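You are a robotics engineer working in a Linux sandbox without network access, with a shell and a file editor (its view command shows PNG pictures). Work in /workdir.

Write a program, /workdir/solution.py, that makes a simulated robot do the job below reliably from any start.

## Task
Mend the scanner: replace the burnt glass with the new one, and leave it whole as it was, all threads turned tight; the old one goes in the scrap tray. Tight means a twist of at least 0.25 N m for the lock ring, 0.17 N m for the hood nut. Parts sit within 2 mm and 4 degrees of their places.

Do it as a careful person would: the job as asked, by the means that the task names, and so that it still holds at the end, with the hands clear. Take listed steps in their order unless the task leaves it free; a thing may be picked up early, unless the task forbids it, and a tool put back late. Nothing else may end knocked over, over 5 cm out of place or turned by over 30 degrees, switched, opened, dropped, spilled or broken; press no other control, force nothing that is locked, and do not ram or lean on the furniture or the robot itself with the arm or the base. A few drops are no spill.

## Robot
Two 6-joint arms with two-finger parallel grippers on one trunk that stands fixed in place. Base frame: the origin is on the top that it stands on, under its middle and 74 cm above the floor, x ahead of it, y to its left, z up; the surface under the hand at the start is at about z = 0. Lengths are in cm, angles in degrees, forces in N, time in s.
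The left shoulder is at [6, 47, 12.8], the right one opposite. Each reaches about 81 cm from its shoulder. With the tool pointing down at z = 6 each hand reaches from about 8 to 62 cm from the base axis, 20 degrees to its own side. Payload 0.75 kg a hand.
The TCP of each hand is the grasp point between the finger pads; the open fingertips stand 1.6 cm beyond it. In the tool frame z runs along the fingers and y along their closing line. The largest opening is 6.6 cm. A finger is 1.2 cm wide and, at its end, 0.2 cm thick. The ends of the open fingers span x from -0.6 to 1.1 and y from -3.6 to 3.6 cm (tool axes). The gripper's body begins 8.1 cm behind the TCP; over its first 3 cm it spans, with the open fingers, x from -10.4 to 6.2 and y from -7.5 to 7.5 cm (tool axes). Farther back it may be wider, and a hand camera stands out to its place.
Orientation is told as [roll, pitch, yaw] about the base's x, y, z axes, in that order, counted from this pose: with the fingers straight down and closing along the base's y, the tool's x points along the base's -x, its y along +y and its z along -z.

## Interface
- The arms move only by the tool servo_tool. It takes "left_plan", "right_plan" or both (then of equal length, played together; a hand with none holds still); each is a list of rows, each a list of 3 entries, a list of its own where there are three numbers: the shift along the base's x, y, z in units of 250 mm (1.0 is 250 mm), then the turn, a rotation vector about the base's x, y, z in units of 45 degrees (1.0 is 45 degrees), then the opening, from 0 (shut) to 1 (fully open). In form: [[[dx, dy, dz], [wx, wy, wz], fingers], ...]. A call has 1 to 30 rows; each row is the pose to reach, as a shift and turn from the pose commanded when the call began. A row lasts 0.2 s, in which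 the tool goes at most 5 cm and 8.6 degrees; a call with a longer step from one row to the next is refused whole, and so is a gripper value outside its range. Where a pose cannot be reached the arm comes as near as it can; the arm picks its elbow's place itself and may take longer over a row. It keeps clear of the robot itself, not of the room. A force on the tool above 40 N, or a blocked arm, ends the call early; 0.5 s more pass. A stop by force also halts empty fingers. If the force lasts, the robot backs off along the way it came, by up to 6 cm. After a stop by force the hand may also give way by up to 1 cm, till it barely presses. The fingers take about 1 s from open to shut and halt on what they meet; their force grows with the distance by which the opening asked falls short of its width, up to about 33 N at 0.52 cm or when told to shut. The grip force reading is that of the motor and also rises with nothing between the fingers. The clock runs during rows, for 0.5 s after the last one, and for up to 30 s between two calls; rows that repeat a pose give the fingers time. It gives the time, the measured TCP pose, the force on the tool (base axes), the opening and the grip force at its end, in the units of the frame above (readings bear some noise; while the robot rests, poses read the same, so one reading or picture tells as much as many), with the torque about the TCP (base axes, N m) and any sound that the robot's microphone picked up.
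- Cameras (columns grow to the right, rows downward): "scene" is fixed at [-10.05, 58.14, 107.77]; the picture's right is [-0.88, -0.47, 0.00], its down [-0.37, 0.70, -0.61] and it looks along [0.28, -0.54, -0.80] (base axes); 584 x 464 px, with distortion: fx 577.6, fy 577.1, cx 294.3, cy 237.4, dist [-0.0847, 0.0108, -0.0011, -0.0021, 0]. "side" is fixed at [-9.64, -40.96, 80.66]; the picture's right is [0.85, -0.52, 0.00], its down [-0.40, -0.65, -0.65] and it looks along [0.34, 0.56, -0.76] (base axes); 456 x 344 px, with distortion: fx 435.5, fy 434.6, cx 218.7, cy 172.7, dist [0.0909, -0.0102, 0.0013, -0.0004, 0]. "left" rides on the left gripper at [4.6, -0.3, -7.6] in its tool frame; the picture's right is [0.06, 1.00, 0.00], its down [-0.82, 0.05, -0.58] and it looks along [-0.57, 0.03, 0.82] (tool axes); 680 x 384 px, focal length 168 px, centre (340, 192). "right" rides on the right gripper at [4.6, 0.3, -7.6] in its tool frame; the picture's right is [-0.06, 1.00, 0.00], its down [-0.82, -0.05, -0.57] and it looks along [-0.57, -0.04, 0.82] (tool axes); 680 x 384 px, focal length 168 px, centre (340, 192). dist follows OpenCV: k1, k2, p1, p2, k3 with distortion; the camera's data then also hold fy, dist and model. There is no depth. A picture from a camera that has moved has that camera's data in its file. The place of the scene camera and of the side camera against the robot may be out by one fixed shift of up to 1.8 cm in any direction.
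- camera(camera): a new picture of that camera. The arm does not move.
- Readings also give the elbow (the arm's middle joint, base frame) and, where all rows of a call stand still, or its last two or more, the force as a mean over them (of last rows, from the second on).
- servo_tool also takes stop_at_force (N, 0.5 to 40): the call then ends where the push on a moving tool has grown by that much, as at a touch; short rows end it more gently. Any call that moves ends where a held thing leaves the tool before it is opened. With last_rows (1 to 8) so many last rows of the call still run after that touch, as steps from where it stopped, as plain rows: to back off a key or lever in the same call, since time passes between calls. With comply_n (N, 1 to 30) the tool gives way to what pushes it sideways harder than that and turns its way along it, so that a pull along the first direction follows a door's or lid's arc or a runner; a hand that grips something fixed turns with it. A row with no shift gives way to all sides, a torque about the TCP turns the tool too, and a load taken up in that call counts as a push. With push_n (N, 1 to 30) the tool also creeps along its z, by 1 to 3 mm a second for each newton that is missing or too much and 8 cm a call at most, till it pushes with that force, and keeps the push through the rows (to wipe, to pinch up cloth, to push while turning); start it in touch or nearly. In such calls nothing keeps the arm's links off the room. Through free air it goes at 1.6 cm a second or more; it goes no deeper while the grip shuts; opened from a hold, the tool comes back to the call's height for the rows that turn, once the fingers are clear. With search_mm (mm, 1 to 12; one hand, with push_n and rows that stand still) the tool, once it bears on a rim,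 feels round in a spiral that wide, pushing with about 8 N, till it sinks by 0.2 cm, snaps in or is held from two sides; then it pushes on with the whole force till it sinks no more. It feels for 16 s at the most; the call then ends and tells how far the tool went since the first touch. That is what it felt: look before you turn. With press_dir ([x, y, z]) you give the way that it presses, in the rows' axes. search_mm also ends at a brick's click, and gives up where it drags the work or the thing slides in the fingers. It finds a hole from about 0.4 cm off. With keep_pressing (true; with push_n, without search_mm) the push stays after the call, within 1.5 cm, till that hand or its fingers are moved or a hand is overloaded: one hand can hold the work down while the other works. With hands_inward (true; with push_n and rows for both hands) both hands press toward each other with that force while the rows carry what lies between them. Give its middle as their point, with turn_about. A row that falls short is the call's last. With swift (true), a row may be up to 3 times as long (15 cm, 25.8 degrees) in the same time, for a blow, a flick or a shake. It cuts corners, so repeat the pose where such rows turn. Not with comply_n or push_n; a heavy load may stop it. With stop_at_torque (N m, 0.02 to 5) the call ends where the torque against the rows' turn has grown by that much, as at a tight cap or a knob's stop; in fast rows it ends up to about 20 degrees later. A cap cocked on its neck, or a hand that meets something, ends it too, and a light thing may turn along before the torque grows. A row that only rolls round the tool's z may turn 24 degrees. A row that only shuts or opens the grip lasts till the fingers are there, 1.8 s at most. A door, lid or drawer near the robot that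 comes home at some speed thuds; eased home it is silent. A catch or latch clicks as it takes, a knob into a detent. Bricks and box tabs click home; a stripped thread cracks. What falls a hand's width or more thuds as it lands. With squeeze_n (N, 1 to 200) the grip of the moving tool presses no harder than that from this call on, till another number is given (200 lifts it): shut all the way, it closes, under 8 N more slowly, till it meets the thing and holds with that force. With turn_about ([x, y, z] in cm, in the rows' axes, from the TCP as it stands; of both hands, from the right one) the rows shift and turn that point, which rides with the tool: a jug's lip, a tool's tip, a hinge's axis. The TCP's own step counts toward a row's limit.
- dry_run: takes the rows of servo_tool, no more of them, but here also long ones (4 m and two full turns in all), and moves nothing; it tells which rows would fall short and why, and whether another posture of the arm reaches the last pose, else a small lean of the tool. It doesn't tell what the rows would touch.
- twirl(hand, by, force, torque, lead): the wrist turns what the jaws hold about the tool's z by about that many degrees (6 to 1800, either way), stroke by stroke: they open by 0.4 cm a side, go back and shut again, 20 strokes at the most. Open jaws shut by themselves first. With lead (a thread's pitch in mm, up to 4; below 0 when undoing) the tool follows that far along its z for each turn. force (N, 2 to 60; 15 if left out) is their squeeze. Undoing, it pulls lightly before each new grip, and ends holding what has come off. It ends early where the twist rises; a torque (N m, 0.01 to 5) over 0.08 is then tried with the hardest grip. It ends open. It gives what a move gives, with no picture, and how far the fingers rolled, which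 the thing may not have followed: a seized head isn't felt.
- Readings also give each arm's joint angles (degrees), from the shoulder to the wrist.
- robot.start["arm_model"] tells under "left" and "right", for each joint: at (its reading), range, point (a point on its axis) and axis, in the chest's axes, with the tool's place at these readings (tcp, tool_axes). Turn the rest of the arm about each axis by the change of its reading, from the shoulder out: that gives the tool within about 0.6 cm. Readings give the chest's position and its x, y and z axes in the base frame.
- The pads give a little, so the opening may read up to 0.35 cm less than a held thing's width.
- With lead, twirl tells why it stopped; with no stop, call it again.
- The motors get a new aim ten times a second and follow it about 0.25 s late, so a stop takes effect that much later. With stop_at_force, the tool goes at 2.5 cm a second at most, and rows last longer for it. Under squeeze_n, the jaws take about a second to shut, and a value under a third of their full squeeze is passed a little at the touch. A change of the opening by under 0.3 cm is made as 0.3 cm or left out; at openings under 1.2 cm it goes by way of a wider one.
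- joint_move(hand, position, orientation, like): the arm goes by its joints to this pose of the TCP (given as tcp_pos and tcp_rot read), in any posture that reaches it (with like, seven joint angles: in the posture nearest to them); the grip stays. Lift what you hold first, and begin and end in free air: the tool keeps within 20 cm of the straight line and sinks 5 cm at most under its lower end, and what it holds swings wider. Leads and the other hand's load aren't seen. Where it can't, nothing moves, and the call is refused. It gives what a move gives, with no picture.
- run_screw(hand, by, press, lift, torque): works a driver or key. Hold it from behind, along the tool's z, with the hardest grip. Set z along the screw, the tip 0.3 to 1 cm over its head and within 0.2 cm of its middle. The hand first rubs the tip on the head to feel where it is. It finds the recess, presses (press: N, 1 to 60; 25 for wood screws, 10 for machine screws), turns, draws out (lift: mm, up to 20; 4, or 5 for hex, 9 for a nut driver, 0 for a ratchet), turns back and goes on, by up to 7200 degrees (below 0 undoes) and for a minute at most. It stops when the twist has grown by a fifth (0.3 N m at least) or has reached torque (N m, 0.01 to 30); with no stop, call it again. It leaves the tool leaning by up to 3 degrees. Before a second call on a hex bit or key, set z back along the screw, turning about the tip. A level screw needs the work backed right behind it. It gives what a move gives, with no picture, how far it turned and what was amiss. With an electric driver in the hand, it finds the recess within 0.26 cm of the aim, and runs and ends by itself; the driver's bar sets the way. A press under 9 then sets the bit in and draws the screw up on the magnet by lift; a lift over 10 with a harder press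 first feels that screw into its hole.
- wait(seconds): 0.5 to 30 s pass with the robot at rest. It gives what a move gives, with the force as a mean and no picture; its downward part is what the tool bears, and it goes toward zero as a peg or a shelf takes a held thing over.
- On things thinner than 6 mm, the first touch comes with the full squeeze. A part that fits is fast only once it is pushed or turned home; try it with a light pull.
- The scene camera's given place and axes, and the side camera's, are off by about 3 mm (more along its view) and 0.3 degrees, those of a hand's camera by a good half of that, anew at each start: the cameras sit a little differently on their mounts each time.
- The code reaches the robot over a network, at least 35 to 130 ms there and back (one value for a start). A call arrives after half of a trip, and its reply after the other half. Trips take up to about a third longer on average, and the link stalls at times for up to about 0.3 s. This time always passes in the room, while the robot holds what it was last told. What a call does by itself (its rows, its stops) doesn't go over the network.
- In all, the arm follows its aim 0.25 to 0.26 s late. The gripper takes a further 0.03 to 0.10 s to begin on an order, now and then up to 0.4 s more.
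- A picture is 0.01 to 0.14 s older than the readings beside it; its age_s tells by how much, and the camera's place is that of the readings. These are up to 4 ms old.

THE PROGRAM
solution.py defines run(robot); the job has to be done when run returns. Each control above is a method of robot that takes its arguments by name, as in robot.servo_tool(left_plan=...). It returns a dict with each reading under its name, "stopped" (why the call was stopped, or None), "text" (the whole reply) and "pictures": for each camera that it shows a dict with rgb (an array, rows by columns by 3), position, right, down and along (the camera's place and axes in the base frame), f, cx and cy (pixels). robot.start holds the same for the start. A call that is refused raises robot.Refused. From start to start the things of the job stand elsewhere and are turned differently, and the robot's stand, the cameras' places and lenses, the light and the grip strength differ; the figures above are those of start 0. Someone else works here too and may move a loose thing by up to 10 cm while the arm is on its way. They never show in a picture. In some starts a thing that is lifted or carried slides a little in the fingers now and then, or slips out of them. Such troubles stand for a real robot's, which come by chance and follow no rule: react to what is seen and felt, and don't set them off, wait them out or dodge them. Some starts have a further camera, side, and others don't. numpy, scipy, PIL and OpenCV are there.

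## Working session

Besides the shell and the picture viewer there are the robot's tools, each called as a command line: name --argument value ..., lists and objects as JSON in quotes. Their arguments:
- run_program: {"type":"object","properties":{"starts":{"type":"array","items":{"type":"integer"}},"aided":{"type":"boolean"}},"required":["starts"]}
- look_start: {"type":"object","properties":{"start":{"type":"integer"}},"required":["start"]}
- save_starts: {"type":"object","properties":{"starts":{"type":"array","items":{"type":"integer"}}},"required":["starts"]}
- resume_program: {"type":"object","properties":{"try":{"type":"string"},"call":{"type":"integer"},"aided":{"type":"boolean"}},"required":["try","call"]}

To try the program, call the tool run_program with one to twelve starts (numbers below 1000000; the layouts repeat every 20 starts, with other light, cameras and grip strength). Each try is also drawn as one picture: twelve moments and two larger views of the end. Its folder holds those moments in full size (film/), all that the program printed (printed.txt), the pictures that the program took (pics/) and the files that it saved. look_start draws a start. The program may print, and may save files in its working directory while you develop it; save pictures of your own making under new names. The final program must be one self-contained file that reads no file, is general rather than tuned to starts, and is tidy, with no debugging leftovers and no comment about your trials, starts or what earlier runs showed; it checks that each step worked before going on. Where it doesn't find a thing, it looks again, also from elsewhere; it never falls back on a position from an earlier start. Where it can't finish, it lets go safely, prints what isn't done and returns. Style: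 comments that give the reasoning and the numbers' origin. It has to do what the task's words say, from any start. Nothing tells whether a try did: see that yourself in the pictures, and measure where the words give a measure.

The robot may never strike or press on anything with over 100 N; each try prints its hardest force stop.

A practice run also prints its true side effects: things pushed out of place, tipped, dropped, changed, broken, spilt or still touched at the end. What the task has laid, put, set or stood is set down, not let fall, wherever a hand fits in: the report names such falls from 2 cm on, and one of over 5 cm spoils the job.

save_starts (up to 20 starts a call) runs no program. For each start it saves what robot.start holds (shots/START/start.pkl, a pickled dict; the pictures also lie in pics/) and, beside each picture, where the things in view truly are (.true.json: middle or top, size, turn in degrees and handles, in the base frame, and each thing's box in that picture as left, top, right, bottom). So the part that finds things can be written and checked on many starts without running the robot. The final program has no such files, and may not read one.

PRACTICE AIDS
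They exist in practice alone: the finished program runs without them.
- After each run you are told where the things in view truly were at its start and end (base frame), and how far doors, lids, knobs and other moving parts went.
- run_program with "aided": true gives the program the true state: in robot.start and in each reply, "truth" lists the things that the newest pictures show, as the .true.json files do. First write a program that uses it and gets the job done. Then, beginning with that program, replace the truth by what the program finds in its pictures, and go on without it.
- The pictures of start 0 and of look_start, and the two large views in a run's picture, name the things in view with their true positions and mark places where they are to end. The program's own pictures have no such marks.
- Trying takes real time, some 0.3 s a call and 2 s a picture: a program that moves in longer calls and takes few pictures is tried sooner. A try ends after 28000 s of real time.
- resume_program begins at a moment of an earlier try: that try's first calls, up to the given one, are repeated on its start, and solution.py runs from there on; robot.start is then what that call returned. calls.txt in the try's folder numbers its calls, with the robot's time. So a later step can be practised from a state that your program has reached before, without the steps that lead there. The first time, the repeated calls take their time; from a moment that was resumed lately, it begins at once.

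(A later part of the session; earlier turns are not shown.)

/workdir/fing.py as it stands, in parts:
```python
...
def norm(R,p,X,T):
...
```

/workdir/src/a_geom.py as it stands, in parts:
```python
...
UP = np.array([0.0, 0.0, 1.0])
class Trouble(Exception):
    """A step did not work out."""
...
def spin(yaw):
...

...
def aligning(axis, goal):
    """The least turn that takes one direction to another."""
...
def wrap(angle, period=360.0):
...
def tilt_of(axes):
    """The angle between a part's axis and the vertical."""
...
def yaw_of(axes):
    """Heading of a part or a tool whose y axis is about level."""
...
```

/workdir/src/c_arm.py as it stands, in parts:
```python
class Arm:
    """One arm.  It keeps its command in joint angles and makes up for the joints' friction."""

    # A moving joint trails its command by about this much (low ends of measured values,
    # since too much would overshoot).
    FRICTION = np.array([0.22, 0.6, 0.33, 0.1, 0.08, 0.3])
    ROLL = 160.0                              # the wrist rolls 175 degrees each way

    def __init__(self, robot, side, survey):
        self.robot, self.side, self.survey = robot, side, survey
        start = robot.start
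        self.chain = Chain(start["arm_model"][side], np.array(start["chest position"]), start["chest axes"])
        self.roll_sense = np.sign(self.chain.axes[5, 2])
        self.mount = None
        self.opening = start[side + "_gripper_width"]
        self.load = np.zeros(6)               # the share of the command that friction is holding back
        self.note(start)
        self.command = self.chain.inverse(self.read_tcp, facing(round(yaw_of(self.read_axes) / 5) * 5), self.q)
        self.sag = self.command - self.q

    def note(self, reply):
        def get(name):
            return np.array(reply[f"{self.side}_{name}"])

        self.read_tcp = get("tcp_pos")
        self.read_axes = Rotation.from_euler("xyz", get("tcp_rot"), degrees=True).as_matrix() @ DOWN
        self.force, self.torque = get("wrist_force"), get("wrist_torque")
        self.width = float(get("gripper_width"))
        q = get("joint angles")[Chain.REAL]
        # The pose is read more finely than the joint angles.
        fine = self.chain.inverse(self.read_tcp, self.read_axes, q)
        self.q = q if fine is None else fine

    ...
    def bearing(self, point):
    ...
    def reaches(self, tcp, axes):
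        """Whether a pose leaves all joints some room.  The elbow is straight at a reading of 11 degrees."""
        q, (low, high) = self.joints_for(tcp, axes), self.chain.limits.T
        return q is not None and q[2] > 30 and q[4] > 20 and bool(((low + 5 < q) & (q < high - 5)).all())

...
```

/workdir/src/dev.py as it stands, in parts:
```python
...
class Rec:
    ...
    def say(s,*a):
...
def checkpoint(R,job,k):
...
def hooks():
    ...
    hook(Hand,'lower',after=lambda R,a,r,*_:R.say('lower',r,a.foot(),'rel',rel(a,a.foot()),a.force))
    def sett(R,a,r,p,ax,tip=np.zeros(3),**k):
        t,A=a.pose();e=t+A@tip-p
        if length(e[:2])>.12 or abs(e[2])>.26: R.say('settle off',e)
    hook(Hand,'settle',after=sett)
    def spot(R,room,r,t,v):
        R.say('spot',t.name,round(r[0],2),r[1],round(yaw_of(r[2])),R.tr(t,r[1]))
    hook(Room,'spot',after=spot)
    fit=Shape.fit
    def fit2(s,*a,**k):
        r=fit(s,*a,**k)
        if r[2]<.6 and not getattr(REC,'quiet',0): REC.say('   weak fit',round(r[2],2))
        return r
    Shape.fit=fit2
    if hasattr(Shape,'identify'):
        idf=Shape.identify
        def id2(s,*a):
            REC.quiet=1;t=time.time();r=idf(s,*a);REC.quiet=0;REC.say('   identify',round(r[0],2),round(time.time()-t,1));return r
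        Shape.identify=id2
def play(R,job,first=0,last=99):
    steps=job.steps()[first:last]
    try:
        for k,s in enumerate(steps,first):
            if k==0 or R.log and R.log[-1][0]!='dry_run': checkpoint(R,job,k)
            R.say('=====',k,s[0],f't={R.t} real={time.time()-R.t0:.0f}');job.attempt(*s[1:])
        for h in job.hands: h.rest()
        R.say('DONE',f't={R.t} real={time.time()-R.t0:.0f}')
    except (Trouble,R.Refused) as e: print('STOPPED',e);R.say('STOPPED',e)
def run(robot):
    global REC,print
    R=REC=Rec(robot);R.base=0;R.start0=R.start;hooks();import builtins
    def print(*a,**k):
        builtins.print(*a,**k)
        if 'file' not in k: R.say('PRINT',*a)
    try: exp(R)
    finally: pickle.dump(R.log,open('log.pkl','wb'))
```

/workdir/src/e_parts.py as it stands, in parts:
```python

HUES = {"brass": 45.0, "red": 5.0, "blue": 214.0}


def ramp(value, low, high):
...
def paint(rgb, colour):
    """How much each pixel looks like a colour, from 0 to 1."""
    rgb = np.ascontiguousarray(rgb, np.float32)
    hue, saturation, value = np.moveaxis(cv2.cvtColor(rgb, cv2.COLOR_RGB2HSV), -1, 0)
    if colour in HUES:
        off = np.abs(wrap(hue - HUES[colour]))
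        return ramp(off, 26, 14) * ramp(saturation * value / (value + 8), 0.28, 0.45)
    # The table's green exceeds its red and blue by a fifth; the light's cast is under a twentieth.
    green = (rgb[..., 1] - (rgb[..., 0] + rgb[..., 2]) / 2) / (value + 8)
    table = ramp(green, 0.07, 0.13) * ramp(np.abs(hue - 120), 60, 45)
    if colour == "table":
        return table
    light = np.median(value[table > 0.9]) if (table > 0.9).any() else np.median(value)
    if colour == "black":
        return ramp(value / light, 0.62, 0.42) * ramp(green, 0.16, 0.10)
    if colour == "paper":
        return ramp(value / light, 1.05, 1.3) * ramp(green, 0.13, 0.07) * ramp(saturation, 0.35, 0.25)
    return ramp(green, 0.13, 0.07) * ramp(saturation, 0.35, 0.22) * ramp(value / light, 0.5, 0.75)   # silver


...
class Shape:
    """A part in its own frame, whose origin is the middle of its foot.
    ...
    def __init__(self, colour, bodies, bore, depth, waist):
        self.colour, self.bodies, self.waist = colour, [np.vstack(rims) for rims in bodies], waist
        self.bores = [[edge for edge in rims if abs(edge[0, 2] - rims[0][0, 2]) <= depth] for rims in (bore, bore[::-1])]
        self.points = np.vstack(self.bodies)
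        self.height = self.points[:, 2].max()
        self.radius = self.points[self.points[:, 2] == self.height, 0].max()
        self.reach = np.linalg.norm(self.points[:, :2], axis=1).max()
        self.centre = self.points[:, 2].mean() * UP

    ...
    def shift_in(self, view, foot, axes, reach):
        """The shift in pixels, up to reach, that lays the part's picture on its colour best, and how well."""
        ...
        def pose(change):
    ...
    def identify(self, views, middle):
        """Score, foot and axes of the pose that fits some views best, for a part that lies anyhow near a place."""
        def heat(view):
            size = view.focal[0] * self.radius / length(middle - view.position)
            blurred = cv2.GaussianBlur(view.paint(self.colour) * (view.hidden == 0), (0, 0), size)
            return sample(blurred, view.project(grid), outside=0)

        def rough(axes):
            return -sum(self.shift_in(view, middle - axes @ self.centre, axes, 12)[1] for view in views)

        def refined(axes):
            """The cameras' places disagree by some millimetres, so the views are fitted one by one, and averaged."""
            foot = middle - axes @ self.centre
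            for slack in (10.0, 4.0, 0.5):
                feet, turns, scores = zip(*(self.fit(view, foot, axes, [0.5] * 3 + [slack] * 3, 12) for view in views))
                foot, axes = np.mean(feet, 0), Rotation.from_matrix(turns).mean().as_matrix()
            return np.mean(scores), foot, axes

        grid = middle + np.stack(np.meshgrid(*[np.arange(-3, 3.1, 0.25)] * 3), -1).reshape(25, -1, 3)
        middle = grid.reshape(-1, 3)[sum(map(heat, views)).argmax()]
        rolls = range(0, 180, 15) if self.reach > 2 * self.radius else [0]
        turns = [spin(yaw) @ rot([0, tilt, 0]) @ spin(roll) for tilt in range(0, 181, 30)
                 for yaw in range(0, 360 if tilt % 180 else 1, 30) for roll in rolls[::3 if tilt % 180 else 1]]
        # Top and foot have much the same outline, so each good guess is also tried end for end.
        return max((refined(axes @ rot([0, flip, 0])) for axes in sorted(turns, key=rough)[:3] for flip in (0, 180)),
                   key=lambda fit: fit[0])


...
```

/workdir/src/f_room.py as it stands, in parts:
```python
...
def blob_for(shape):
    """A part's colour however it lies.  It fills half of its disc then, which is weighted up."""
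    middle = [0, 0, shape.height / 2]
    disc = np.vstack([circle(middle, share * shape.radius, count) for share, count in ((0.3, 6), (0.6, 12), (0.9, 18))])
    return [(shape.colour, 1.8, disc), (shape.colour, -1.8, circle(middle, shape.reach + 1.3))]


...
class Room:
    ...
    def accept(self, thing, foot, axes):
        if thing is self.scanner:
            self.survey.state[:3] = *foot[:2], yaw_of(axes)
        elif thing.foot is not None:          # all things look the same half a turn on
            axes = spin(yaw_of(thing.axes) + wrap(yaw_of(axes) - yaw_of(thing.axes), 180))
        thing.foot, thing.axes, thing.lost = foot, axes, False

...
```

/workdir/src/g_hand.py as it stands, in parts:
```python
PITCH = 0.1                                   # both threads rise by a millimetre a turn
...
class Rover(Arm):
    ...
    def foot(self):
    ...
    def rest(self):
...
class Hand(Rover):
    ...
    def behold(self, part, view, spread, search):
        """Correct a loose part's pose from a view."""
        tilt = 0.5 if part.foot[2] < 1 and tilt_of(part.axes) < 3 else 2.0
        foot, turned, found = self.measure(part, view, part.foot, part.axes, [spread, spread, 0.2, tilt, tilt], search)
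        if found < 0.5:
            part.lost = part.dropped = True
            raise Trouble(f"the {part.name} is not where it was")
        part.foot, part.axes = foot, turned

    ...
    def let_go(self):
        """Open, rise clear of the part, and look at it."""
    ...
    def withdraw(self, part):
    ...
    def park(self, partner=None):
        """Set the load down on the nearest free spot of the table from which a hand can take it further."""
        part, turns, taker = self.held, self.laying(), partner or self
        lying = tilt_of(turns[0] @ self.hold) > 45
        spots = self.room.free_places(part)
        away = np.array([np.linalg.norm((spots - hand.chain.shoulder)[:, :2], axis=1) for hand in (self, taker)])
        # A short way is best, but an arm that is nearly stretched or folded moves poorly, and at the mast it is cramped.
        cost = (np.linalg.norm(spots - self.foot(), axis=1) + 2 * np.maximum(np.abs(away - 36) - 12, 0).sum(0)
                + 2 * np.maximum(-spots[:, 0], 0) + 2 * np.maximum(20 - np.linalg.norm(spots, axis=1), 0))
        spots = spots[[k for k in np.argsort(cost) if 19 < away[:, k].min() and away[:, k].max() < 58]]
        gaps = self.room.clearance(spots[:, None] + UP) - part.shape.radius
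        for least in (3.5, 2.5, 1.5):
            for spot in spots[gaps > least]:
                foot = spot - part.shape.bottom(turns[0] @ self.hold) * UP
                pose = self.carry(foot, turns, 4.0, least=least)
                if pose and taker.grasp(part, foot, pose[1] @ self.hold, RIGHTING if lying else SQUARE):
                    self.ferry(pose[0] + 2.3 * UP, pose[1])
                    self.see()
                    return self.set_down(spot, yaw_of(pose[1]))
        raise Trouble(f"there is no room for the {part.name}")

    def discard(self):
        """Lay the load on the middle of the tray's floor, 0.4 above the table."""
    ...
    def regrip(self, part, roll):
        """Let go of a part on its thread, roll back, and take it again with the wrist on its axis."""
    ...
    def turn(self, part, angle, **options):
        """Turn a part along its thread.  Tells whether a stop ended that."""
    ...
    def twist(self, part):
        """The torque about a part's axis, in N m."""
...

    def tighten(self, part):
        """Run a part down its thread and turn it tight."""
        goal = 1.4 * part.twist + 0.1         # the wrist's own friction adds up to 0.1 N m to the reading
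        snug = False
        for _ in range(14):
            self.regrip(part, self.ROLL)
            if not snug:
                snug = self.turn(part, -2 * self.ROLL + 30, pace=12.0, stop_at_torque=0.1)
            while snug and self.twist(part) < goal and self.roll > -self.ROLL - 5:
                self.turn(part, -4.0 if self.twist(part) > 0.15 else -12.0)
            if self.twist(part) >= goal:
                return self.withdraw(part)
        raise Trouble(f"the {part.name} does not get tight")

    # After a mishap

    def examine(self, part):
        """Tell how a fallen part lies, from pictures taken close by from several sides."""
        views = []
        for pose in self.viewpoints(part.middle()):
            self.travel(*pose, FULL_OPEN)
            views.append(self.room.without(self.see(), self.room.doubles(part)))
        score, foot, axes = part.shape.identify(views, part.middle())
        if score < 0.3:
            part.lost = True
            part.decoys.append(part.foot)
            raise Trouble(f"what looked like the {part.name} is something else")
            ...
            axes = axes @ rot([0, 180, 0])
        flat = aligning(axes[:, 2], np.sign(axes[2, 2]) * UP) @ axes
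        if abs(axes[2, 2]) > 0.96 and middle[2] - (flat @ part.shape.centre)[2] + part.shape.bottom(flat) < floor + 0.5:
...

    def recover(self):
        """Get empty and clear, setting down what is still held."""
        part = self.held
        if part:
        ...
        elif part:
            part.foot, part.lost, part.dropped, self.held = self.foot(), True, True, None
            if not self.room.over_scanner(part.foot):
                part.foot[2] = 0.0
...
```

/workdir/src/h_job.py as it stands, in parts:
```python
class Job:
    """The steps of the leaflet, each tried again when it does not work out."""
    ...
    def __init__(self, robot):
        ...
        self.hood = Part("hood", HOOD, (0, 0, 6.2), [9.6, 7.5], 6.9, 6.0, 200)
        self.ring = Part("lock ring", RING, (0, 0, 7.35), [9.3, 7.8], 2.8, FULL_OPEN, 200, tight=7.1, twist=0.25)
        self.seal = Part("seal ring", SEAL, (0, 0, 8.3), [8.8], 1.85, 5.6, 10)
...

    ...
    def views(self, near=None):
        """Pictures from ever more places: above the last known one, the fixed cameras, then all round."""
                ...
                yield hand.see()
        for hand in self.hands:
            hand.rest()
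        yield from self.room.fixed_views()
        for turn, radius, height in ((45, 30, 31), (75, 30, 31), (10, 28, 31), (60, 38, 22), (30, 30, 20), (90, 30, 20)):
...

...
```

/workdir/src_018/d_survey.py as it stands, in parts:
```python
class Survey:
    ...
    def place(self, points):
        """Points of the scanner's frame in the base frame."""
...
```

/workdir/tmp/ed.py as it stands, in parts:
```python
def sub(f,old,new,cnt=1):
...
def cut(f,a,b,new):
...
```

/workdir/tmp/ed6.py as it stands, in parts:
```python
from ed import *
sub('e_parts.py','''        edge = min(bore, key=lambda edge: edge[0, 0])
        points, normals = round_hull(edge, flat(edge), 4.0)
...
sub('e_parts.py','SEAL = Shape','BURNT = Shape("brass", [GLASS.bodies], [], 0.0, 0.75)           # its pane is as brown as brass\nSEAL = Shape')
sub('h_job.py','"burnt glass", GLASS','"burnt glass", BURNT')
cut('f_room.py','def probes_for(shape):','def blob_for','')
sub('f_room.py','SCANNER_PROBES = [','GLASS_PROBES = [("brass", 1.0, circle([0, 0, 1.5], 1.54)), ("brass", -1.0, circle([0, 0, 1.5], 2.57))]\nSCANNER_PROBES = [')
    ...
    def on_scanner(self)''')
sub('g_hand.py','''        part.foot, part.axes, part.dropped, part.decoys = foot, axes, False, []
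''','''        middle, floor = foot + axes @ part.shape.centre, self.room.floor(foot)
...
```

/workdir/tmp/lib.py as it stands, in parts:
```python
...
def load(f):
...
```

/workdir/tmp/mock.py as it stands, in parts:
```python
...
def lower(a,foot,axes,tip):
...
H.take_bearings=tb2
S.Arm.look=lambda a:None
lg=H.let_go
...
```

```bash
cd /workdir; cp -r src src_025; cat > tmp/edit26.py <<'E'
from ed import *
# 1 stretched start
sub('c_arm.py','''        self.note(start)
        self.command = self.chain''','''        self.note(start)
        self.unlock_elbow()
        self.command = self.chain''')
sub('c_arm.py','''    def note(self, reply):''','''    def unlock_elbow(self):
        """Draw a stretched arm in, since it cannot be steered by its joints."""
        for _ in range(6):
            if self.q[2] < self.BENT:
                row = [list(spin(self.bearing(self.read_tcp)) @ [-3 / 25, 0, 0]), [0, 0, 0], 1.0]
                self.note(self.robot.servo_tool(**{self.side + "_plan": [row] * 3}))

    def note(self, reply):''')
sub('c_arm.py','''    ROLL = 160.0                              # the wrist rolls 175 degrees each way
''','''    ROLL = 160.0                              # the wrist rolls 175 degrees each way
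    BENT = 30.0                               # the elbow is straight at a reading of 11 degrees
''')
sub('c_arm.py','''leaves all joints some room.  The elbow is straight at a reading of 11 degrees."""''','''leaves all joints some room."""''')
sub('c_arm.py','q[2] > 30 and','q[2] > self.BENT and')
# 2 brass
sub('e_parts.py','''HUES = {"brass": 45.0, "red": 5.0, "blue": 214.0}
''','''# Middle and half width of each colour's hue.  Brass mirrors the green table, so its range is wide.
HUES = {"brass": (52.0, 27.0), "red": (5.0, 20.0), "blue": (214.0, 20.0)}
''')
sub('e_parts.py','''        off = np.abs(wrap(hue - HUES[colour]))
        return ramp(off, 26, 14) * ramp''','''        middle, width = HUES[colour]
        return ramp(np.abs(wrap(hue - middle)), width + 6, width - 6) * ramp''')
sub('g_hand.py','''        tilt = 0.5 if part.foot[2] < 1 and tilt_of(part.axes) < 3 else 2.0
''','''        upright = tilt_of(part.axes) < 3
        tilt = 0.5 if upright and part.foot[2] < 1 else 2.0
''')
sub('g_hand.py','''        if found < 0.5:
            part.lost = part.dropped = True''','''        if found < (0.55 if upright else 0.4):            # a standing part scores 0.7 or more, a lying one less
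            part.lost = part.dropped = True''')
# 3 tighten
cut('g_hand.py','    def tighten(self, part):','    # After a mishap','''    def nip_up(self, part):
        """Turn a snug part on in small steps.  Tells whether it got tight.

        The wrist's own friction adds up to 0.1 N m to the readings, and they scatter by 0.03.  Two of them
        have to pass the twist asked for by a good margin; ten will do without, where the fingers slip."""
        twists = []
        while len(twists) < 20 and self.roll > -self.ROLL - 5:
            self.turn(part, -4.0)
            twists.append(self.twist(part) - 0.1)
            if any(len(twists) >= count and np.mean(twists[-count:]) > margin * part.twist for count, margin in ((2, 1.4), (10, 1.0))):
                return True
        return False

    def tighten(self, part):
        """Run a part down its thread and turn it tight."""
        for _ in range(14):
            self.regrip(part, self.ROLL)
            pace = 5.0 if part.place[2] - part.tight < 1.2 * PITCH else 14.0      # the stop acts a quarter second late
            if self.turn(part, 30 - 2 * self.ROLL, pace=pace, stop_at_torque=0.1) and self.nip_up(part):
                self.withdraw(part)
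                if part.place[2] - part.tight > 1.5 * PITCH:
                    part.mounted = False      # it will be undone and put on afresh
                    raise Trouble(f"the {part.name} jams before the end of its thread")
                return
        raise Trouble(f"the {part.name} does not get tight")

''')
sub('h_job.py','(0, 0, 7.35)','(0, 0, 7.4)')
# 4 yaw continuity
sub('f_room.py','''        elif thing.foot is not None:          # all things look the same half a turn on
''','''        elif thing in self.parts:             # a patch of colour does not tell how it is turned
            axes = spin(yaw_of(thing.axes))
        elif thing.foot is not None:          # all things look the same half a turn on
''')
sub('g_hand.py','''        flat = aligning(axes[:, 2], np.sign''','''        if axes[:, 1] @ part.axes[:, 1] < 0:                         # of two headings that look alike, keep the nearer
            axes = axes @ spin(180)
        flat = aligning(axes[:, 2], np.sign''')
sub('g_hand.py','''            part.foot, part.lost, part.dropped, self.held = self.foot(), True, True, None
''','''            part.foot, part.axes, self.held = self.foot(), axes @ self.hold, None
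            part.lost = part.dropped = True
''')
# 5 girth
sub('e_parts.py','''        self.radius = self.points[self.points[:, 2] == self.height, 0].max()
        self.reach = np.linalg.norm(self.points[:, :2], axis=1).max()
''','''        self.radius = self.points[self.points[:, 2] == self.height, 0].max()    # at its top, where it is gripped
        self.girth = self.points[:, 0].max()                                    # of its widest round body
        self.reach = np.linalg.norm(self.points[:, :2], axis=1).max()           # with the ears of a flange
''')
sub('e_parts.py','view.focal[0] * self.radius /','view.focal[0] * self.girth /')
sub('e_parts.py','self.reach > 2 * self.radius','self.reach > 1.5 * self.girth')
sub('f_room.py','share * shape.radius','share * shape.girth')
sub('g_hand.py','spots[:, None] + UP) - part.shape.radius','spots[:, None] + UP) - part.shape.girth')
# 6 ending
sub('g_hand.py','''    def recover(self):
        """Get empty''','''    def abandon(self):
        """Set the load down right where it is."""
        if part := self.held:
            self.lower(self.foot() * [1, 1, 0] - 3 * UP, self.pose()[1], self.tip)
            self.let_go()
            part.dropped = True

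    def recover(self):
        """Get empty''')
cut('h_job.py','    def recover(self):',None,'''    def review(self, part):
        """Look into the tray once more, since someone else works here too."""
        view = next(self.views(part.foot))
        if part.shape.shift_in(view, part.foot, part.axes, 20)[1] < 0.4:
            part.lost = part.dropped = self.room.tray.lost = True
        self.discard(part)

    def stand_clear(self):
        for hand in self.hands:
            hand.rest()

    # The whole

    def works(self, step, *parts):
        """Whether a step goes through.  A fit that does not converge shows as a ValueError."""
        try:
            step(*parts)
        except (Trouble, self.robot.Refused, ValueError, cv2.error) as trouble:
            print(f"Setback: {trouble}")
            return False
        return True

    def recover(self):
        """Get both hands empty and clear, setting down what they hold.  Tells whether they are empty."""
        for hand in self.hands:
            any(self.works(step) for step in [hand.recover] * 4 + [hand.abandon])
        return not any(hand.held for hand in self.hands)

    def attempt(self, step, *parts):
        """Whether a step can be done, in a few tries."""
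        for _ in range(self.TRIES):
            if self.works(step, *parts):
                return True
            if not self.recover():
                break
        return False

    def steps(self):
        outer = [*self.nuts, self.hood, self.ring, self.seal]
        return ([("find the scanner, the tray and the new glass", self.prepare)]
                + [(f"take off the {part.name}", self.take_off, part) for part in outer]
                + [("put the burnt glass in the tray", self.discard, self.burnt)]
                + [(f"put on the {part.name}", self.put_on, part) for part in [self.new, *outer[::-1]]]
                + [("see that the burnt glass is still in the tray", self.review, self.burnt),
                   ("take the hands away", self.stand_clear)])


def mend(robot):
    job = Job(robot)
    steps = job.steps()
    while steps and job.attempt(*steps[0][1:]):
        steps.pop(0)
    if steps:
        job.works(job.stand_clear)
        print("Not done: " + "; ".join(step[0] for step in steps))
    else:
        print("The scanner is mended.")
''')
sub('h_job.py','''        for hand in self.hands:
            hand.rest()
        yield from''','''        self.stand_clear()
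        yield from''')
sub('h_job.py','''        for hand in self.hands:
            hand.rest()
        for view in room''','''        self.stand_clear()
        for view in room''')
cut('dev.py','def play(R,job','def run(robot):','''def play(R,job,first=0,last=99):
    steps=job.steps()[first:last]
    for k,s in enumerate(steps,first):
        if k==0 or R.log and R.log[-1][0]!='dry_run': checkpoint(R,job,k)
        R.say('=====',k,s[0],f't={R.t} real={time.time()-R.t0:.0f}')
        if not job.attempt(*s[1:]):
            print('STOPPED',s[0]);job.works(job.stand_clear);return
    R.say('DONE',f't={R.t} real={time.time()-R.t0:.0f}')
''')
sub('dev.py',"    fit=Shape.fit\n","""    w=Job.works
    def works(job,step,*a):
        def f(*a):
            try: step(*a)
            except (ValueError,cv2.error): job.robot.say(traceback.format_exc());raise
        return w(job,f,*a)
    Job.works=works
    sh=Shape.shift_in
    def sh2(s,*a):
        r=sh(s,*a)
        if a[-1] in(8,20): REC.say('   shift_in',r[0],round(r[1],2))
        return r
    Shape.shift_in=sh2
    fit=Shape.fit
""")
E
cd tmp; python3 edit26.py && cd .. && ./build.sh e1.py && cd tmp && sed -i 's/^S.Arm.look=lambda a:None/S.Arm.look=lambda a:None;S.Arm.unlock_elbow=lambda a:None/' mock.py && time python3 mock.py
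```

```text
0 173 1528 8
1 176 1541 10
2 175 1580 11
3 183 1562 10
4 179 1626 9
5 173 1611 11
6 182 1617 11
7 180 1746 10
8 179 1721 11
9 177 1565 11
10 184 1657 14
11 179 1584 12
12 185 1611 12
13 173 1581 8
14 173 1540 8
15 177 1596 9
16 189 1777 14
17 178 1531 10
18 181 1668 10
19 177 1592 11
real	3m29.606s
user	3m27.945s
sys	0m0.764s
```

run_program --starts '[33,3,8,13,60,61,62,64,67,69,71,72]' --aided true

```text
start 33: the program ran to its end; ended at 24 s after 35 calls; force stops 0; side effects: none; picture: runs/027_start33/film.png
truly, at the start (base frame, cm): new glass middle [31.8, 33.8, 0.8], turned 56.0 degrees; seal ring middle [24.5, 5.0, 8.8], turned -90.0 degrees; air hood middle [24.5, 5.0, 9.4], turned -90.0 degrees; lock ring middle [24.5, 5.0, 8.3], turned -90.0 degrees; hood nut middle [24.5, 12.0, 8.0], turned -90.0 degrees; hood nut middle [24.5, -2.0, 8.0], turned -90.0 degrees; burnt glass middle [24.5, 5.0, 8.0], turned -90.0 degrees; scrap tray top [43.0, -14.1, 0.4], turned -122.0 degrees; leaflet middle [46.8, 18.8, 13.3], turned -89.0 degrees; scrap tray middle [43.0, -14.1, 1.3], turned -122.0 degrees
truly, at the end (base frame, cm): new glass middle [31.8, 33.8, 0.8], turned 56.0 degrees; seal ring middle [24.5, 5.0, 8.8], turned -90.0 degrees; air hood middle [24.5, 5.0, 9.4], turned -90.0 degrees; lock ring middle [24.5, 5.0, 8.3], turned -90.0 degrees; hood nut middle [24.5, 12.0, 8.0], turned -90.0 degrees; hood nut middle [24.5, -2.0, 8.0], turned -90.0 degrees; burnt glass middle [24.5, 5.0, 8.0], turned -90.0 degrees; scrap tray top [43.0, -14.1, 0.4], turned -122.0 degrees; scrap tray middle [43.0, -14.1, 1.3], turned -122.0 degrees; leaflet middle [46.8, 18.8, 13.3], turned -89.0 degrees
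Setback: the right arm is too short
Setback: the right arm is too short
Setback: the right arm is too short
Setback: the right arm is too short
Setback: the right arm is too short
Setback: the right arm is too short
Setback: the right arm is too short
Setback: the right arm is too short
STOPPED find the scanner, the tray and the new glass
Setback: the right hand finds no free way

start 3: the program ran to its end; ended at 1171 s after 730 calls; force stops 0; side effects: none; picture: runs/027_start3/film.png
truly, at the start (base frame, cm): new glass middle [18.3, 28.1, 0.8], turned 143.0 degrees; seal ring middle [24.5, 10.0, 8.8], turned -90.0 degrees; air hood middle [24.5, 10.0, 9.4], turned -90.0 degrees; lock ring middle [24.5, 10.0, 8.3], turned -90.0 degrees; hood nut middle [24.5, 17.0, 8.0], turned -90.0 degrees; hood nut middle [24.5, 3.0, 8.0], turned -90.0 degrees; burnt glass middle [24.5, 10.0, 8.0], turned -90.0 degrees; scrap tray top [24.0, -22.3, 0.4], turned -67.0 degrees; leaflet middle [50.9, 16.4, 13.3], turned -96.0 degrees; scrap tray middle [24.0, -22.3, 1.3], turned -67.0 degrees
truly, at the end (base frame, cm): new glass middle [24.5, 10.0, 8.0], turned 142.0 degrees; air hood middle [24.5, 10.0, 9.4], turned -90.0 degrees; lock ring middle [24.5, 10.0, 8.3], turned -85.0 degrees; hood nut middle [24.5, 17.0, 8.0], turned -44.0 degrees; hood nut middle [24.5, 3.0, 8.0], turned 59.0 degrees; burnt glass middle [24.0, -22.1, 1.2], turned -150.0 degrees; scrap tray top [24.1, -22.2, 0.4], turned -67.0 degrees; scrap tray middle [24.1, -22.2, 1.3], turned -67.0 degrees; leaflet middle [50.9, 16.4, 13.3], turned -96.0 degrees
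Setback: the new glass has moved
Setback: the seal ring is not where it was
Setback: the hood nut does not go onto its seat

start 8: the program ran to its end; ended at 1244 s after 775 calls; force stops 0; side effects: none; picture: runs/027_start8/film.png
truly, at the start (base frame, cm): new glass middle [21.2, 16.2, 0.8], turned 74.0 degrees; seal ring middle [19.5, 0.0, 8.8], turned -90.0 degrees; air hood middle [19.5, 0.0, 9.4], turned -90.0 degrees; lock ring middle [19.5, 0.0, 8.3], turned -90.0 degrees; hood nut middle [19.5, 7.0, 8.0], turned -90.0 degrees; hood nut middle [19.5, -7.0, 8.0], turned -90.0 degrees; burnt glass middle [19.5, 0.0, 8.0], turned -90.0 degrees; scrap tray top [19.9, -31.1, 0.4], turned -78.0 degrees; leaflet middle [45.0, 1.1, 13.3], turned -81.0 degrees; scrap tray middle [19.9, -31.1, 1.3], turned -78.0 degrees
truly, at the end (base frame, cm): new glass middle [19.5, 0.0, 8.0], turned 135.0 degrees; seal ring middle [19.5, 0.0, 8.8], turned -60.0 degrees; air hood middle [19.5, 0.1, 9.4], turned -90.0 degrees; lock ring middle [19.5, 0.0, 8.3], turned 165.0 degrees; hood nut middle [19.5, 7.0, 8.0], turned 80.0 degrees; hood nut middle [19.5, -7.0, 8.0], turned -24.0 degrees; burnt glass middle [19.9, -31.1, 1.2], turned -90.0 degrees; scrap tray top [19.9, -31.1, 0.4], turned -78.0 degrees; scrap tray middle [19.9, -31.1, 1.3], turned -78.0 degrees
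Setback: stopped in row 6 (left hand): the held thing left the tool; the commanded pose is now the measured one

start 13: the program ran to its end; ended at 1096 s after 642 calls; force stops 0; side effects: none; picture: runs/027_start13/film.png
truly, at the start (base frame, cm): new glass middle [31.8, 33.8, 0.8], turned 56.0 degrees; air hood middle [24.5, 5.0, 9.4], turned -90.0 degrees; lock ring middle [24.5, 5.0, 8.3], turned -90.0 degrees; hood nut middle [24.5, 12.0, 8.0], turned -90.0 degrees; hood nut middle [24.5, -2.0, 8.0], turned -90.0 degrees; burnt glass middle [24.5, 5.0, 8.0], turned -90.0 degrees; scrap tray top [43.0, -14.1, 0.4], turned -122.0 degrees; leaflet middle [46.8, 18.8, 13.3], turned -89.0 degrees
truly, at the end (base frame, cm): new glass middle [24.5, 5.0, 8.0], turned 160.0 degrees; air hood middle [24.5, 5.1, 9.4], turned -90.0 degrees; lock ring middle [24.5, 5.0, 8.3], turned 162.0 degrees; hood nut middle [24.5, 12.0, 8.0], turned -45.0 degrees; hood nut middle [24.5, -2.0, 8.0], turned -16.0 degrees; burnt glass middle [43.0, -14.1, 1.2], turned -104.0 degrees; scrap tray top [43.0, -14.1, 0.4], turned -122.0 degrees; leaflet middle [46.8, 18.8, 13.3], turned -89.0 degrees; scrap tray middle [43.0, -14.1, 1.3], turned -122.0 degrees
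Setback: stopped in row 7 (left hand): the held thing left the tool; the commanded pose is now the measured one
Setback: stopped in row 5 (left hand): the held thing left the tool; the commanded pose is now the measured one

start 60: the program ran to its end; ended at 1102 s after 611 calls; force stops 0; side effects: none; picture: runs/027_start60/film.png
truly, at the start (base frame, cm): new glass middle [37.8, 1.2, 0.8], turned -105.0 degrees; seal ring middle [24.5, 5.0, 8.8], turned -90.0 degrees; air hood middle [24.5, 5.0, 9.4], turned -90.0 degrees; lock ring middle [24.5, 5.0, 8.3], turned -90.0 degrees; hood nut middle [24.5, 12.0, 8.0], turned -90.0 degrees; hood nut middle [24.5, -2.0, 8.0], turned -90.0 degrees; burnt glass middle [24.5, 5.0, 8.0], turned -90.0 degrees; scrap tray top [23.7, -16.5, 0.4], turned -131.0 degrees; scrap tray middle [23.7, -16.5, 1.3], turned -131.0 degrees; leaflet middle [54.2, -3.1, 13.3], turned -93.0 degrees
truly, at the end (base frame, cm): new glass middle [24.5, 5.0, 8.0], turned -91.0 degrees; seal ring middle [24.4, 5.1, 8.8], turned -76.0 degrees; air hood middle [24.5, 5.0, 9.4], turned -90.0 degrees; lock ring middle [24.5, 5.0, 8.3], turned -74.0 degrees; hood nut middle [24.5, 12.0, 8.0], turned 110.0 degrees; hood nut middle [24.5, -2.0, 8.0], turned 130.0 degrees; burnt glass middle [24.1, -16.4, 1.2], turned -74.0 degrees; scrap tray top [23.9, -16.3, 0.4], turned -131.0 degrees; scrap tray middle [23.9, -16.3, 1.3], turned -131.0 degrees
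Setback: the hood nut is not where it was

start 61: the program ran to its end; ended at 1053 s after 793 calls; force stops 0; side effects: none; picture: runs/027_start61/film.png
truly, at the start (base frame, cm): new glass middle [18.7, 15.1, 0.8], turned -151.0 degrees; seal ring middle [19.5, -5.0, 8.8], turned -90.0 degrees; air hood middle [19.5, -5.0, 9.4], turned -90.0 degrees; lock ring middle [19.5, -5.0, 8.3], turned -90.0 degrees; hood nut middle [19.5, 2.0, 8.0], turned -90.0 degrees; hood nut middle [19.5, -12.0, 8.0], turned -90.0 degrees; burnt glass middle [19.5, -5.0, 8.0], turned -90.0 degrees; scrap tray top [37.2, -36.4, 0.4], turned -76.0 degrees; leaflet middle [43.5, 3.4, 13.3], turned -103.0 degrees; scrap tray middle [37.2, -36.4, 1.3], turned -76.0 degrees
truly, at the end (base frame, cm): new glass middle [19.5, -5.1, 8.0], turned -120.0 degrees; seal ring middle [19.6, -5.1, 8.8], turned 127.0 degrees; air hood middle [19.5, -5.1, 9.4], turned -90.0 degrees; lock ring middle [19.5, -5.0, 8.3], turned 119.0 degrees; hood nut middle [26.5, 11.4, 1.4], turned 125.0 degrees; hood nut middle [-3.3, -33.1, 1.0], turned -90.0 degrees; burnt glass middle [37.1, -36.4, 1.2], turned -119.0 degrees; scrap tray top [37.3, -36.4, 0.4], turned -76.0 degrees; scrap tray middle [37.3, -36.4, 1.3], turned -76.0 degrees
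Setback: stopped in row 30 (right hand): the held thing left the tool; the commanded pose is now the measured one
Setback: neither hand can get at the hood nut
Setback: neither hand can get at the hood nut
Setback: neither hand can get at the hood nut
Setback: neither hand can get at the hood nut
Setback: neither hand can get at the hood nut
Setback: neither hand can get at the hood nut
Setback: neither hand can get at the hood nut
Setback: neither hand can get at the hood nut
STOPPED put on the hood nut

start 62: the program ran to its end; ended at 1046 s after 636 calls; force stops 0; side effects: none; picture: runs/027_start62/film.png
truly, at the start (base frame, cm): new glass middle [17.2, 23.1, 0.8], turned 24.0 degrees; seal ring middle [14.5, 5.0, 8.8], turned -90.0 degrees; air hood middle [14.5, 5.0, 9.4], turned -90.0 degrees; lock ring middle [14.5, 5.0, 8.3], turned -90.0 degrees; hood nut middle [14.5, 12.0, 8.0], turned -90.0 degrees; hood nut middle [14.5, -2.0, 8.0], turned -90.0 degrees; burnt glass middle [14.5, 5.0, 8.0], turned -90.0 degrees; scrap tray top [13.8, -20.8, 0.4], turned -100.0 degrees; leaflet middle [37.5, 8.1, 13.3], turned -108.0 degrees; scrap tray middle [13.8, -20.8, 1.3], turned -100.0 degrees
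truly, at the end (base frame, cm): new glass middle [14.5, 5.0, 8.0], turned 113.0 degrees; seal ring middle [14.5, 5.0, 8.8], turned -60.0 degrees; air hood middle [14.5, 5.0, 9.4], turned -90.0 degrees; lock ring middle [14.5, 5.0, 8.3], turned -40.0 degrees; hood nut middle [14.5, 12.0, 8.0], turned -173.0 degrees; hood nut middle [14.5, -2.0, 8.0], turned -178.0 degrees; burnt glass middle [13.5, -20.8, 1.2], turned -59.0 degrees; scrap tray top [13.8, -20.8, 0.4], turned -100.0 degrees; leaflet middle [37.5, 8.1, 13.3], turned -108.0 degrees; scrap tray middle [13.8, -20.8, 1.3], turned -100.0 degrees
Setback: the new glass has moved

start 64: the program ran to its end; ended at 1130 s after 647 calls; force stops 0; side effects: none; picture: runs/027_start64/film.png
truly, at the start (base frame, cm): new glass middle [31.6, 24.2, 0.8], turned -156.0 degrees; seal ring middle [24.5, 0.0, 8.8], turned -90.0 degrees; air hood middle [24.5, 0.0, 9.4], turned -90.0 degrees; lock ring middle [24.5, 0.0, 8.3], turned -90.0 degrees; hood nut middle [24.5, 7.0, 8.0], turned -90.0 degrees; hood nut middle [24.5, -7.0, 8.0], turned -90.0 degrees; burnt glass middle [24.5, 0.0, 8.0], turned -90.0 degrees; scrap tray top [44.7, -24.7, 0.4], turned -120.0 degrees; leaflet middle [49.4, 9.5, 13.3], turned -100.0 degrees; scrap tray middle [44.7, -24.7, 1.3], turned -120.0 degrees
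truly, at the end (base frame, cm): new glass middle [24.5, -0.1, 8.0], turned -155.0 degrees; air hood middle [24.4, -0.1, 9.4], turned -90.0 degrees; lock ring middle [24.5, 0.0, 8.3], turned -48.0 degrees; hood nut middle [24.5, 7.0, 8.0], turned 116.0 degrees; hood nut middle [24.5, -7.0, 8.0], turned -11.0 degrees; burnt glass middle [44.6, -24.8, 1.2], turned -105.0 degrees; scrap tray top [44.7, -24.7, 0.4], turned -120.0 degrees; scrap tray middle [44.7, -24.7, 1.3], turned -120.0 degrees; leaflet middle [49.4, 9.5, 13.3], turned -100.0 degrees

start 67: the program ran to its end; ended at 1180 s after 695 calls; force stops 0; side effects: none; picture: runs/027_start67/film.png
truly, at the start (base frame, cm): new glass middle [20.5, 9.0, 0.8], turned -71.0 degrees; seal ring middle [29.5, 5.0, 8.8], turned -90.0 degrees; air hood middle [29.5, 5.0, 9.4], turned -90.0 degrees; lock ring middle [29.5, 5.0, 8.3], turned -90.0 degrees; hood nut middle [29.5, 12.0, 8.0], turned -90.0 degrees; hood nut middle [29.5, -2.0, 8.0], turned -90.0 degrees; burnt glass middle [29.5, 5.0, 8.0], turned -90.0 degrees; scrap tray top [29.6, -16.6, 0.4], turned -148.0 degrees; leaflet middle [54.4, 18.2, 13.3], turned -91.0 degrees; scrap tray middle [29.6, -16.6, 1.3], turned -148.0 degrees
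truly, at the end (base frame, cm): new glass middle [29.5, 5.0, 8.0], turned -117.0 degrees; seal ring middle [29.5, 5.1, 8.8], turned 59.0 degrees; air hood middle [29.6, 5.0, 9.4], turned -90.0 degrees; lock ring middle [29.5, 5.0, 8.3], turned 134.0 degrees; hood nut middle [29.5, 12.0, 8.0], turned -43.0 degrees; hood nut middle [29.5, -2.0, 8.0], turned 136.0 degrees; burnt glass middle [30.0, -16.6, 1.2], turned 179.0 degrees; scrap tray top [29.6, -16.6, 0.4], turned -148.0 degrees; leaflet middle [54.4, 18.2, 13.3], turned -91.0 degrees; scrap tray middle [29.6, -16.6, 1.3], turned -148.0 degrees
Setback: stopped in row 8 (left hand): the held thing left the tool; the commanded pose is now the measured one
Setback: the hood does not sit right

start 69: the program ran to its end; ended at 1106 s after 658 calls; force stops 0; side effects: none; picture: runs/027_start69/film.png
truly, at the start (base frame, cm): new glass middle [13.0, 32.7, 0.8], turned 48.0 degrees; air hood middle [14.5, 5.0, 9.4], turned -90.0 degrees; lock ring middle [14.5, 5.0, 8.3], turned -90.0 degrees; hood nut middle [14.5, 12.0, 8.0], turned -90.0 degrees; hood nut middle [14.5, -2.0, 8.0], turned -90.0 degrees; burnt glass middle [14.5, 5.0, 8.0], turned -90.0 degrees; scrap tray top [25.9, -21.2, 0.4], turned -92.0 degrees; leaflet middle [43.0, 20.2, 13.3], turned -87.0 degrees; scrap tray middle [25.9, -21.2, 1.3], turned -92.0 degrees
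truly, at the end (base frame, cm): new glass middle [14.5, 5.0, 8.0], turned 78.0 degrees; air hood middle [14.5, 5.0, 9.4], turned -90.0 degrees; lock ring middle [14.5, 5.0, 8.3], turned 71.0 degrees; hood nut middle [14.5, 12.0, 8.0], turned -10.0 degrees; hood nut middle [14.5, -2.0, 8.0], turned 139.0 degrees; burnt glass middle [25.7, -21.3, 1.2], turned 138.0 degrees; scrap tray top [25.9, -21.2, 0.4], turned -92.0 degrees; leaflet middle [43.0, 20.2, 13.3], turned -87.0 degrees; scrap tray middle [25.9, -21.2, 1.3], turned -92.0 degrees
Setback: stopped in row 17 (right hand): the held thing left the tool; the commanded pose is now the measured one

start 71: the program ran to its end; ended at 1104 s after 682 calls; force stops 0; side effects: none; picture: runs/027_start71/film.png
truly, at the start (base frame, cm): new glass middle [14.8, 26.6, 0.8], turned -142.0 degrees; air hood middle [14.5, 10.0, 9.4], turned -90.0 degrees; lock ring middle [14.5, 10.0, 8.3], turned -90.0 degrees; hood nut middle [14.5, 17.0, 8.0], turned -90.0 degrees; hood nut middle [14.5, 3.0, 8.0], turned -90.0 degrees; burnt glass middle [14.5, 10.0, 8.0], turned -90.0 degrees; scrap tray top [29.9, -21.3, 0.4], turned -110.0 degrees; leaflet middle [38.7, 15.7, 13.3], turned -101.0 degrees; scrap tray middle [29.9, -21.3, 1.3], turned -110.0 degrees
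truly, at the end (base frame, cm): new glass middle [14.4, 10.0, 8.0], turned -94.0 degrees; air hood middle [14.5, 10.1, 9.4], turned -90.0 degrees; lock ring middle [14.5, 10.0, 8.3], turned -50.0 degrees; hood nut middle [14.5, 17.0, 8.0], turned -115.0 degrees; hood nut middle [14.5, 3.0, 8.0], turned -109.0 degrees; burnt glass middle [29.7, -21.1, 1.2], turned -148.0 degrees; scrap tray top [29.9, -21.3, 0.4], turned -109.0 degrees; leaflet middle [38.7, 15.7, 13.3], turned -101.0 degrees; scrap tray middle [29.9, -21.3, 1.3], turned -109.0 degrees

start 72: the program ran to its end; ended at 1038 s after 623 calls; force stops 0; side effects: none; picture: runs/027_start72/film.png
truly, at the start (base frame, cm): new glass middle [23.7, 34.9, 0.8], turned -151.0 degrees; air hood middle [14.5, 10.0, 9.4], turned -90.0 degrees; lock ring middle [14.5, 10.0, 8.3], turned -90.0 degrees; hood nut middle [14.5, 17.0, 8.0], turned -90.0 degrees; hood nut middle [14.5, 3.0, 8.0], turned -90.0 degrees; burnt glass middle [14.5, 10.0, 8.0], turned -90.0 degrees; scrap tray top [31.3, -21.8, 0.4], turned -77.0 degrees; leaflet middle [43.6, 24.8, 13.3], turned -91.0 degrees; scrap tray middle [31.3, -21.8, 1.3], turned -77.0 degrees
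truly, at the end (base frame, cm): air hood middle [14.5, 10.1, 9.4], turned -90.0 degrees; lock ring middle [14.5, 10.0, 8.3], turned -161.0 degrees; hood nut middle [14.5, 17.0, 8.0], turned -44.0 degrees; hood nut middle [14.5, 3.0, 8.0], turned 168.0 degrees; burnt glass middle [31.4, -21.6, 1.2], turned -148.0 degrees; scrap tray top [31.3, -21.8, 0.4], turned -77.0 degrees; leaflet middle [43.6, 24.8, 13.3], turned -91.0 degrees; scrap tray middle [31.3, -21.8, 1.3], turned -77.0 degrees
```

```bash
cd /workdir; head -20 runs/027_start33/log.txt | cut -c1-250; python3 - <<'E'
import pickle,numpy as np
np.set_printoptions(suppress=True,linewidth=200,precision=2)
L=pickle.load(open('runs/027_start33/log.pkl','rb'))
for n,k,r in L[:14]:
    print(n,{a:(np.round(b[-1][0],3),np.round(b[-1][1],3),len(b)) for a,b in k.items() if 'plan' in a},r.get('right_tcp_pos'),r.get('right_tcp_rot'),r.get('right_joint angles'))
s=pickle.load(open('shots/33/start.pkl','rb'));print(s['arm_model']['right'])
E
```

```text
1  ===== 0 find the scanner, the tray and the new glass t=1.5 real=1
4  PRINT Setback: the right arm is too short
6  TRUTH [('new glass', [31.8, 33.8, 0.8], 0), ('seal ring', [24.5, 5.0, 8.8], 0), ('air hood', [24.5, 5.0, 9.4], 0), ('lock ring', [24.5, 5.0, 8.3], 0), ('hood nut', [24.5, 12.0, 8.0], 0), ('hood nut', [24.5, -2.0, 8.0], 0), ('burnt glass', [24.5, 5
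6   recover l t=4.3 real=8
6   recover r t=4.3 real=8
8  PRINT Setback: the right arm is too short
10  TRUTH [('new glass', [31.8, 33.8, 0.8], 0), ('seal ring', [24.5, 5.0, 8.8], 0), ('air hood', [24.5, 5.0, 9.4], 0), ('lock ring', [24.5, 5.0, 8.3], 0), ('hood nut', [24.5, 12.0, 8.0], 0), ('hood nut', [24.5, -2.0, 8.0], 0), ('burnt glass', [24.5, 
10   recover l t=4.3 real=14
10   recover r t=4.3 real=14
12  PRINT Setback: the right arm is too short
14  TRUTH [('new glass', [31.8, 33.8, 0.8], 0), ('seal ring', [24.5, 5.0, 8.8], 0), ('air hood', [24.5, 5.0, 9.4], 0), ('lock ring', [24.5, 5.0, 8.3], 0), ('hood nut', [24.5, 12.0, 8.0], 0), ('hood nut', [24.5, -2.0, 8.0], 0), ('burnt glass', [24.5, 
14   recover l t=4.3 real=21
14   recover r t=4.3 real=21
16  PRINT Setback: the right arm is too short
18  TRUTH [('new glass', [31.8, 33.8, 0.8], 0), ('seal ring', [24.5, 5.0, 8.8], 0), ('air hood', [24.5, 5.0, 9.4], 0), ('lock ring', [24.5, 5.0, 8.3], 0), ('hood nut', [24.5, 12.0, 8.0], 0), ('hood nut', [24.5, -2.0, 8.0], 0), ('burnt glass', [24.5, 
18   recover l t=4.3 real=27
18   recover r t=4.3 real=27
20  PRINT Setback: the right arm is too short
22  TRUTH [('new glass', [31.8, 33.8, 0.8], 0), ('seal ring', [24.5, 5.0, 8.8], 0), ('air hood', [24.5, 5.0, 9.4], 0), ('lock ring', [24.5, 5.0, 8.3], 0), ('hood nut', [24.5, 12.0, 8.0], 0), ('hood nut', [24.5, -2.0, 8.0], 0), ('burnt glass', [24.5, 
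22   recover l t=4.3 real=32
servo_tool {'right_plan': (array([-0.06, -0.11,  0.  ]), array([0, 0, 0]), 3)} [27.36, -5.42, 25.17] [-3.4, 1.9, 0.4] [62.8, 28.1, 0.0, 45.3, 0.1, 110.6, 62.3]
camera {} None None None
servo_tool {'left_plan': (array([-0.07,  0.05,  0.16]), array([-0.01, -0.04, -0.85]), 10)} [27.38, -5.37, 25.41] [-3.0, 1.7, 0.4] [62.8, 27.9, 0.0, 44.9, 0.1, 110.6, 62.3]
camera {} None None None
camera {} None None None
camera {} None None None
camera {} None None None
camera {} None None None
camera {} None None None
camera {} None None None
camera {} None None None
camera {} None None None
camera {} None None None
camera {} None None None
{'at': [62.79, 45.77, 0.0, 10.52, 0.11, 125.9, 62.25], 'range': [[-175.0, 175.0], [-104.0, 70.0], [0.0, 0.0], [2.0, 178.0], [-175.0, 175.0], [-105.0, 126.0], [-175.0, 175.0]], 'point': [[6.0, -47.0, -4.8], [6.0, -47.0, 0.0], [6.0, -47.0, 0.0], [17.73, -24.19, 16.66], [25.33, -9.39, 27.77], [29.14, -1.99, 33.32], [28.94, -2.34, 22.85]], 'axis': [[0.0, 0.0, 1.0], [-0.8894, 0.4572, 0.0], [0.0, 0.0, 0.0], [-0.8894, 0.4572, 0.0], [0.3803, 0.7398, 0.555], [-0.8898, 0.4563, 0.0016], [-0.0188, -0.0333, -0.9993]], 'slides': [False, False, False, False, False, False, False], 'tcp': [28.77, -2.66, 13.36], 'tool_axes': [[-0.9998, -0.0094, 0.0183], [-0.0101, 0.9994, -0.0331], [-0.018, -0.0332, -0.9993]]}
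```

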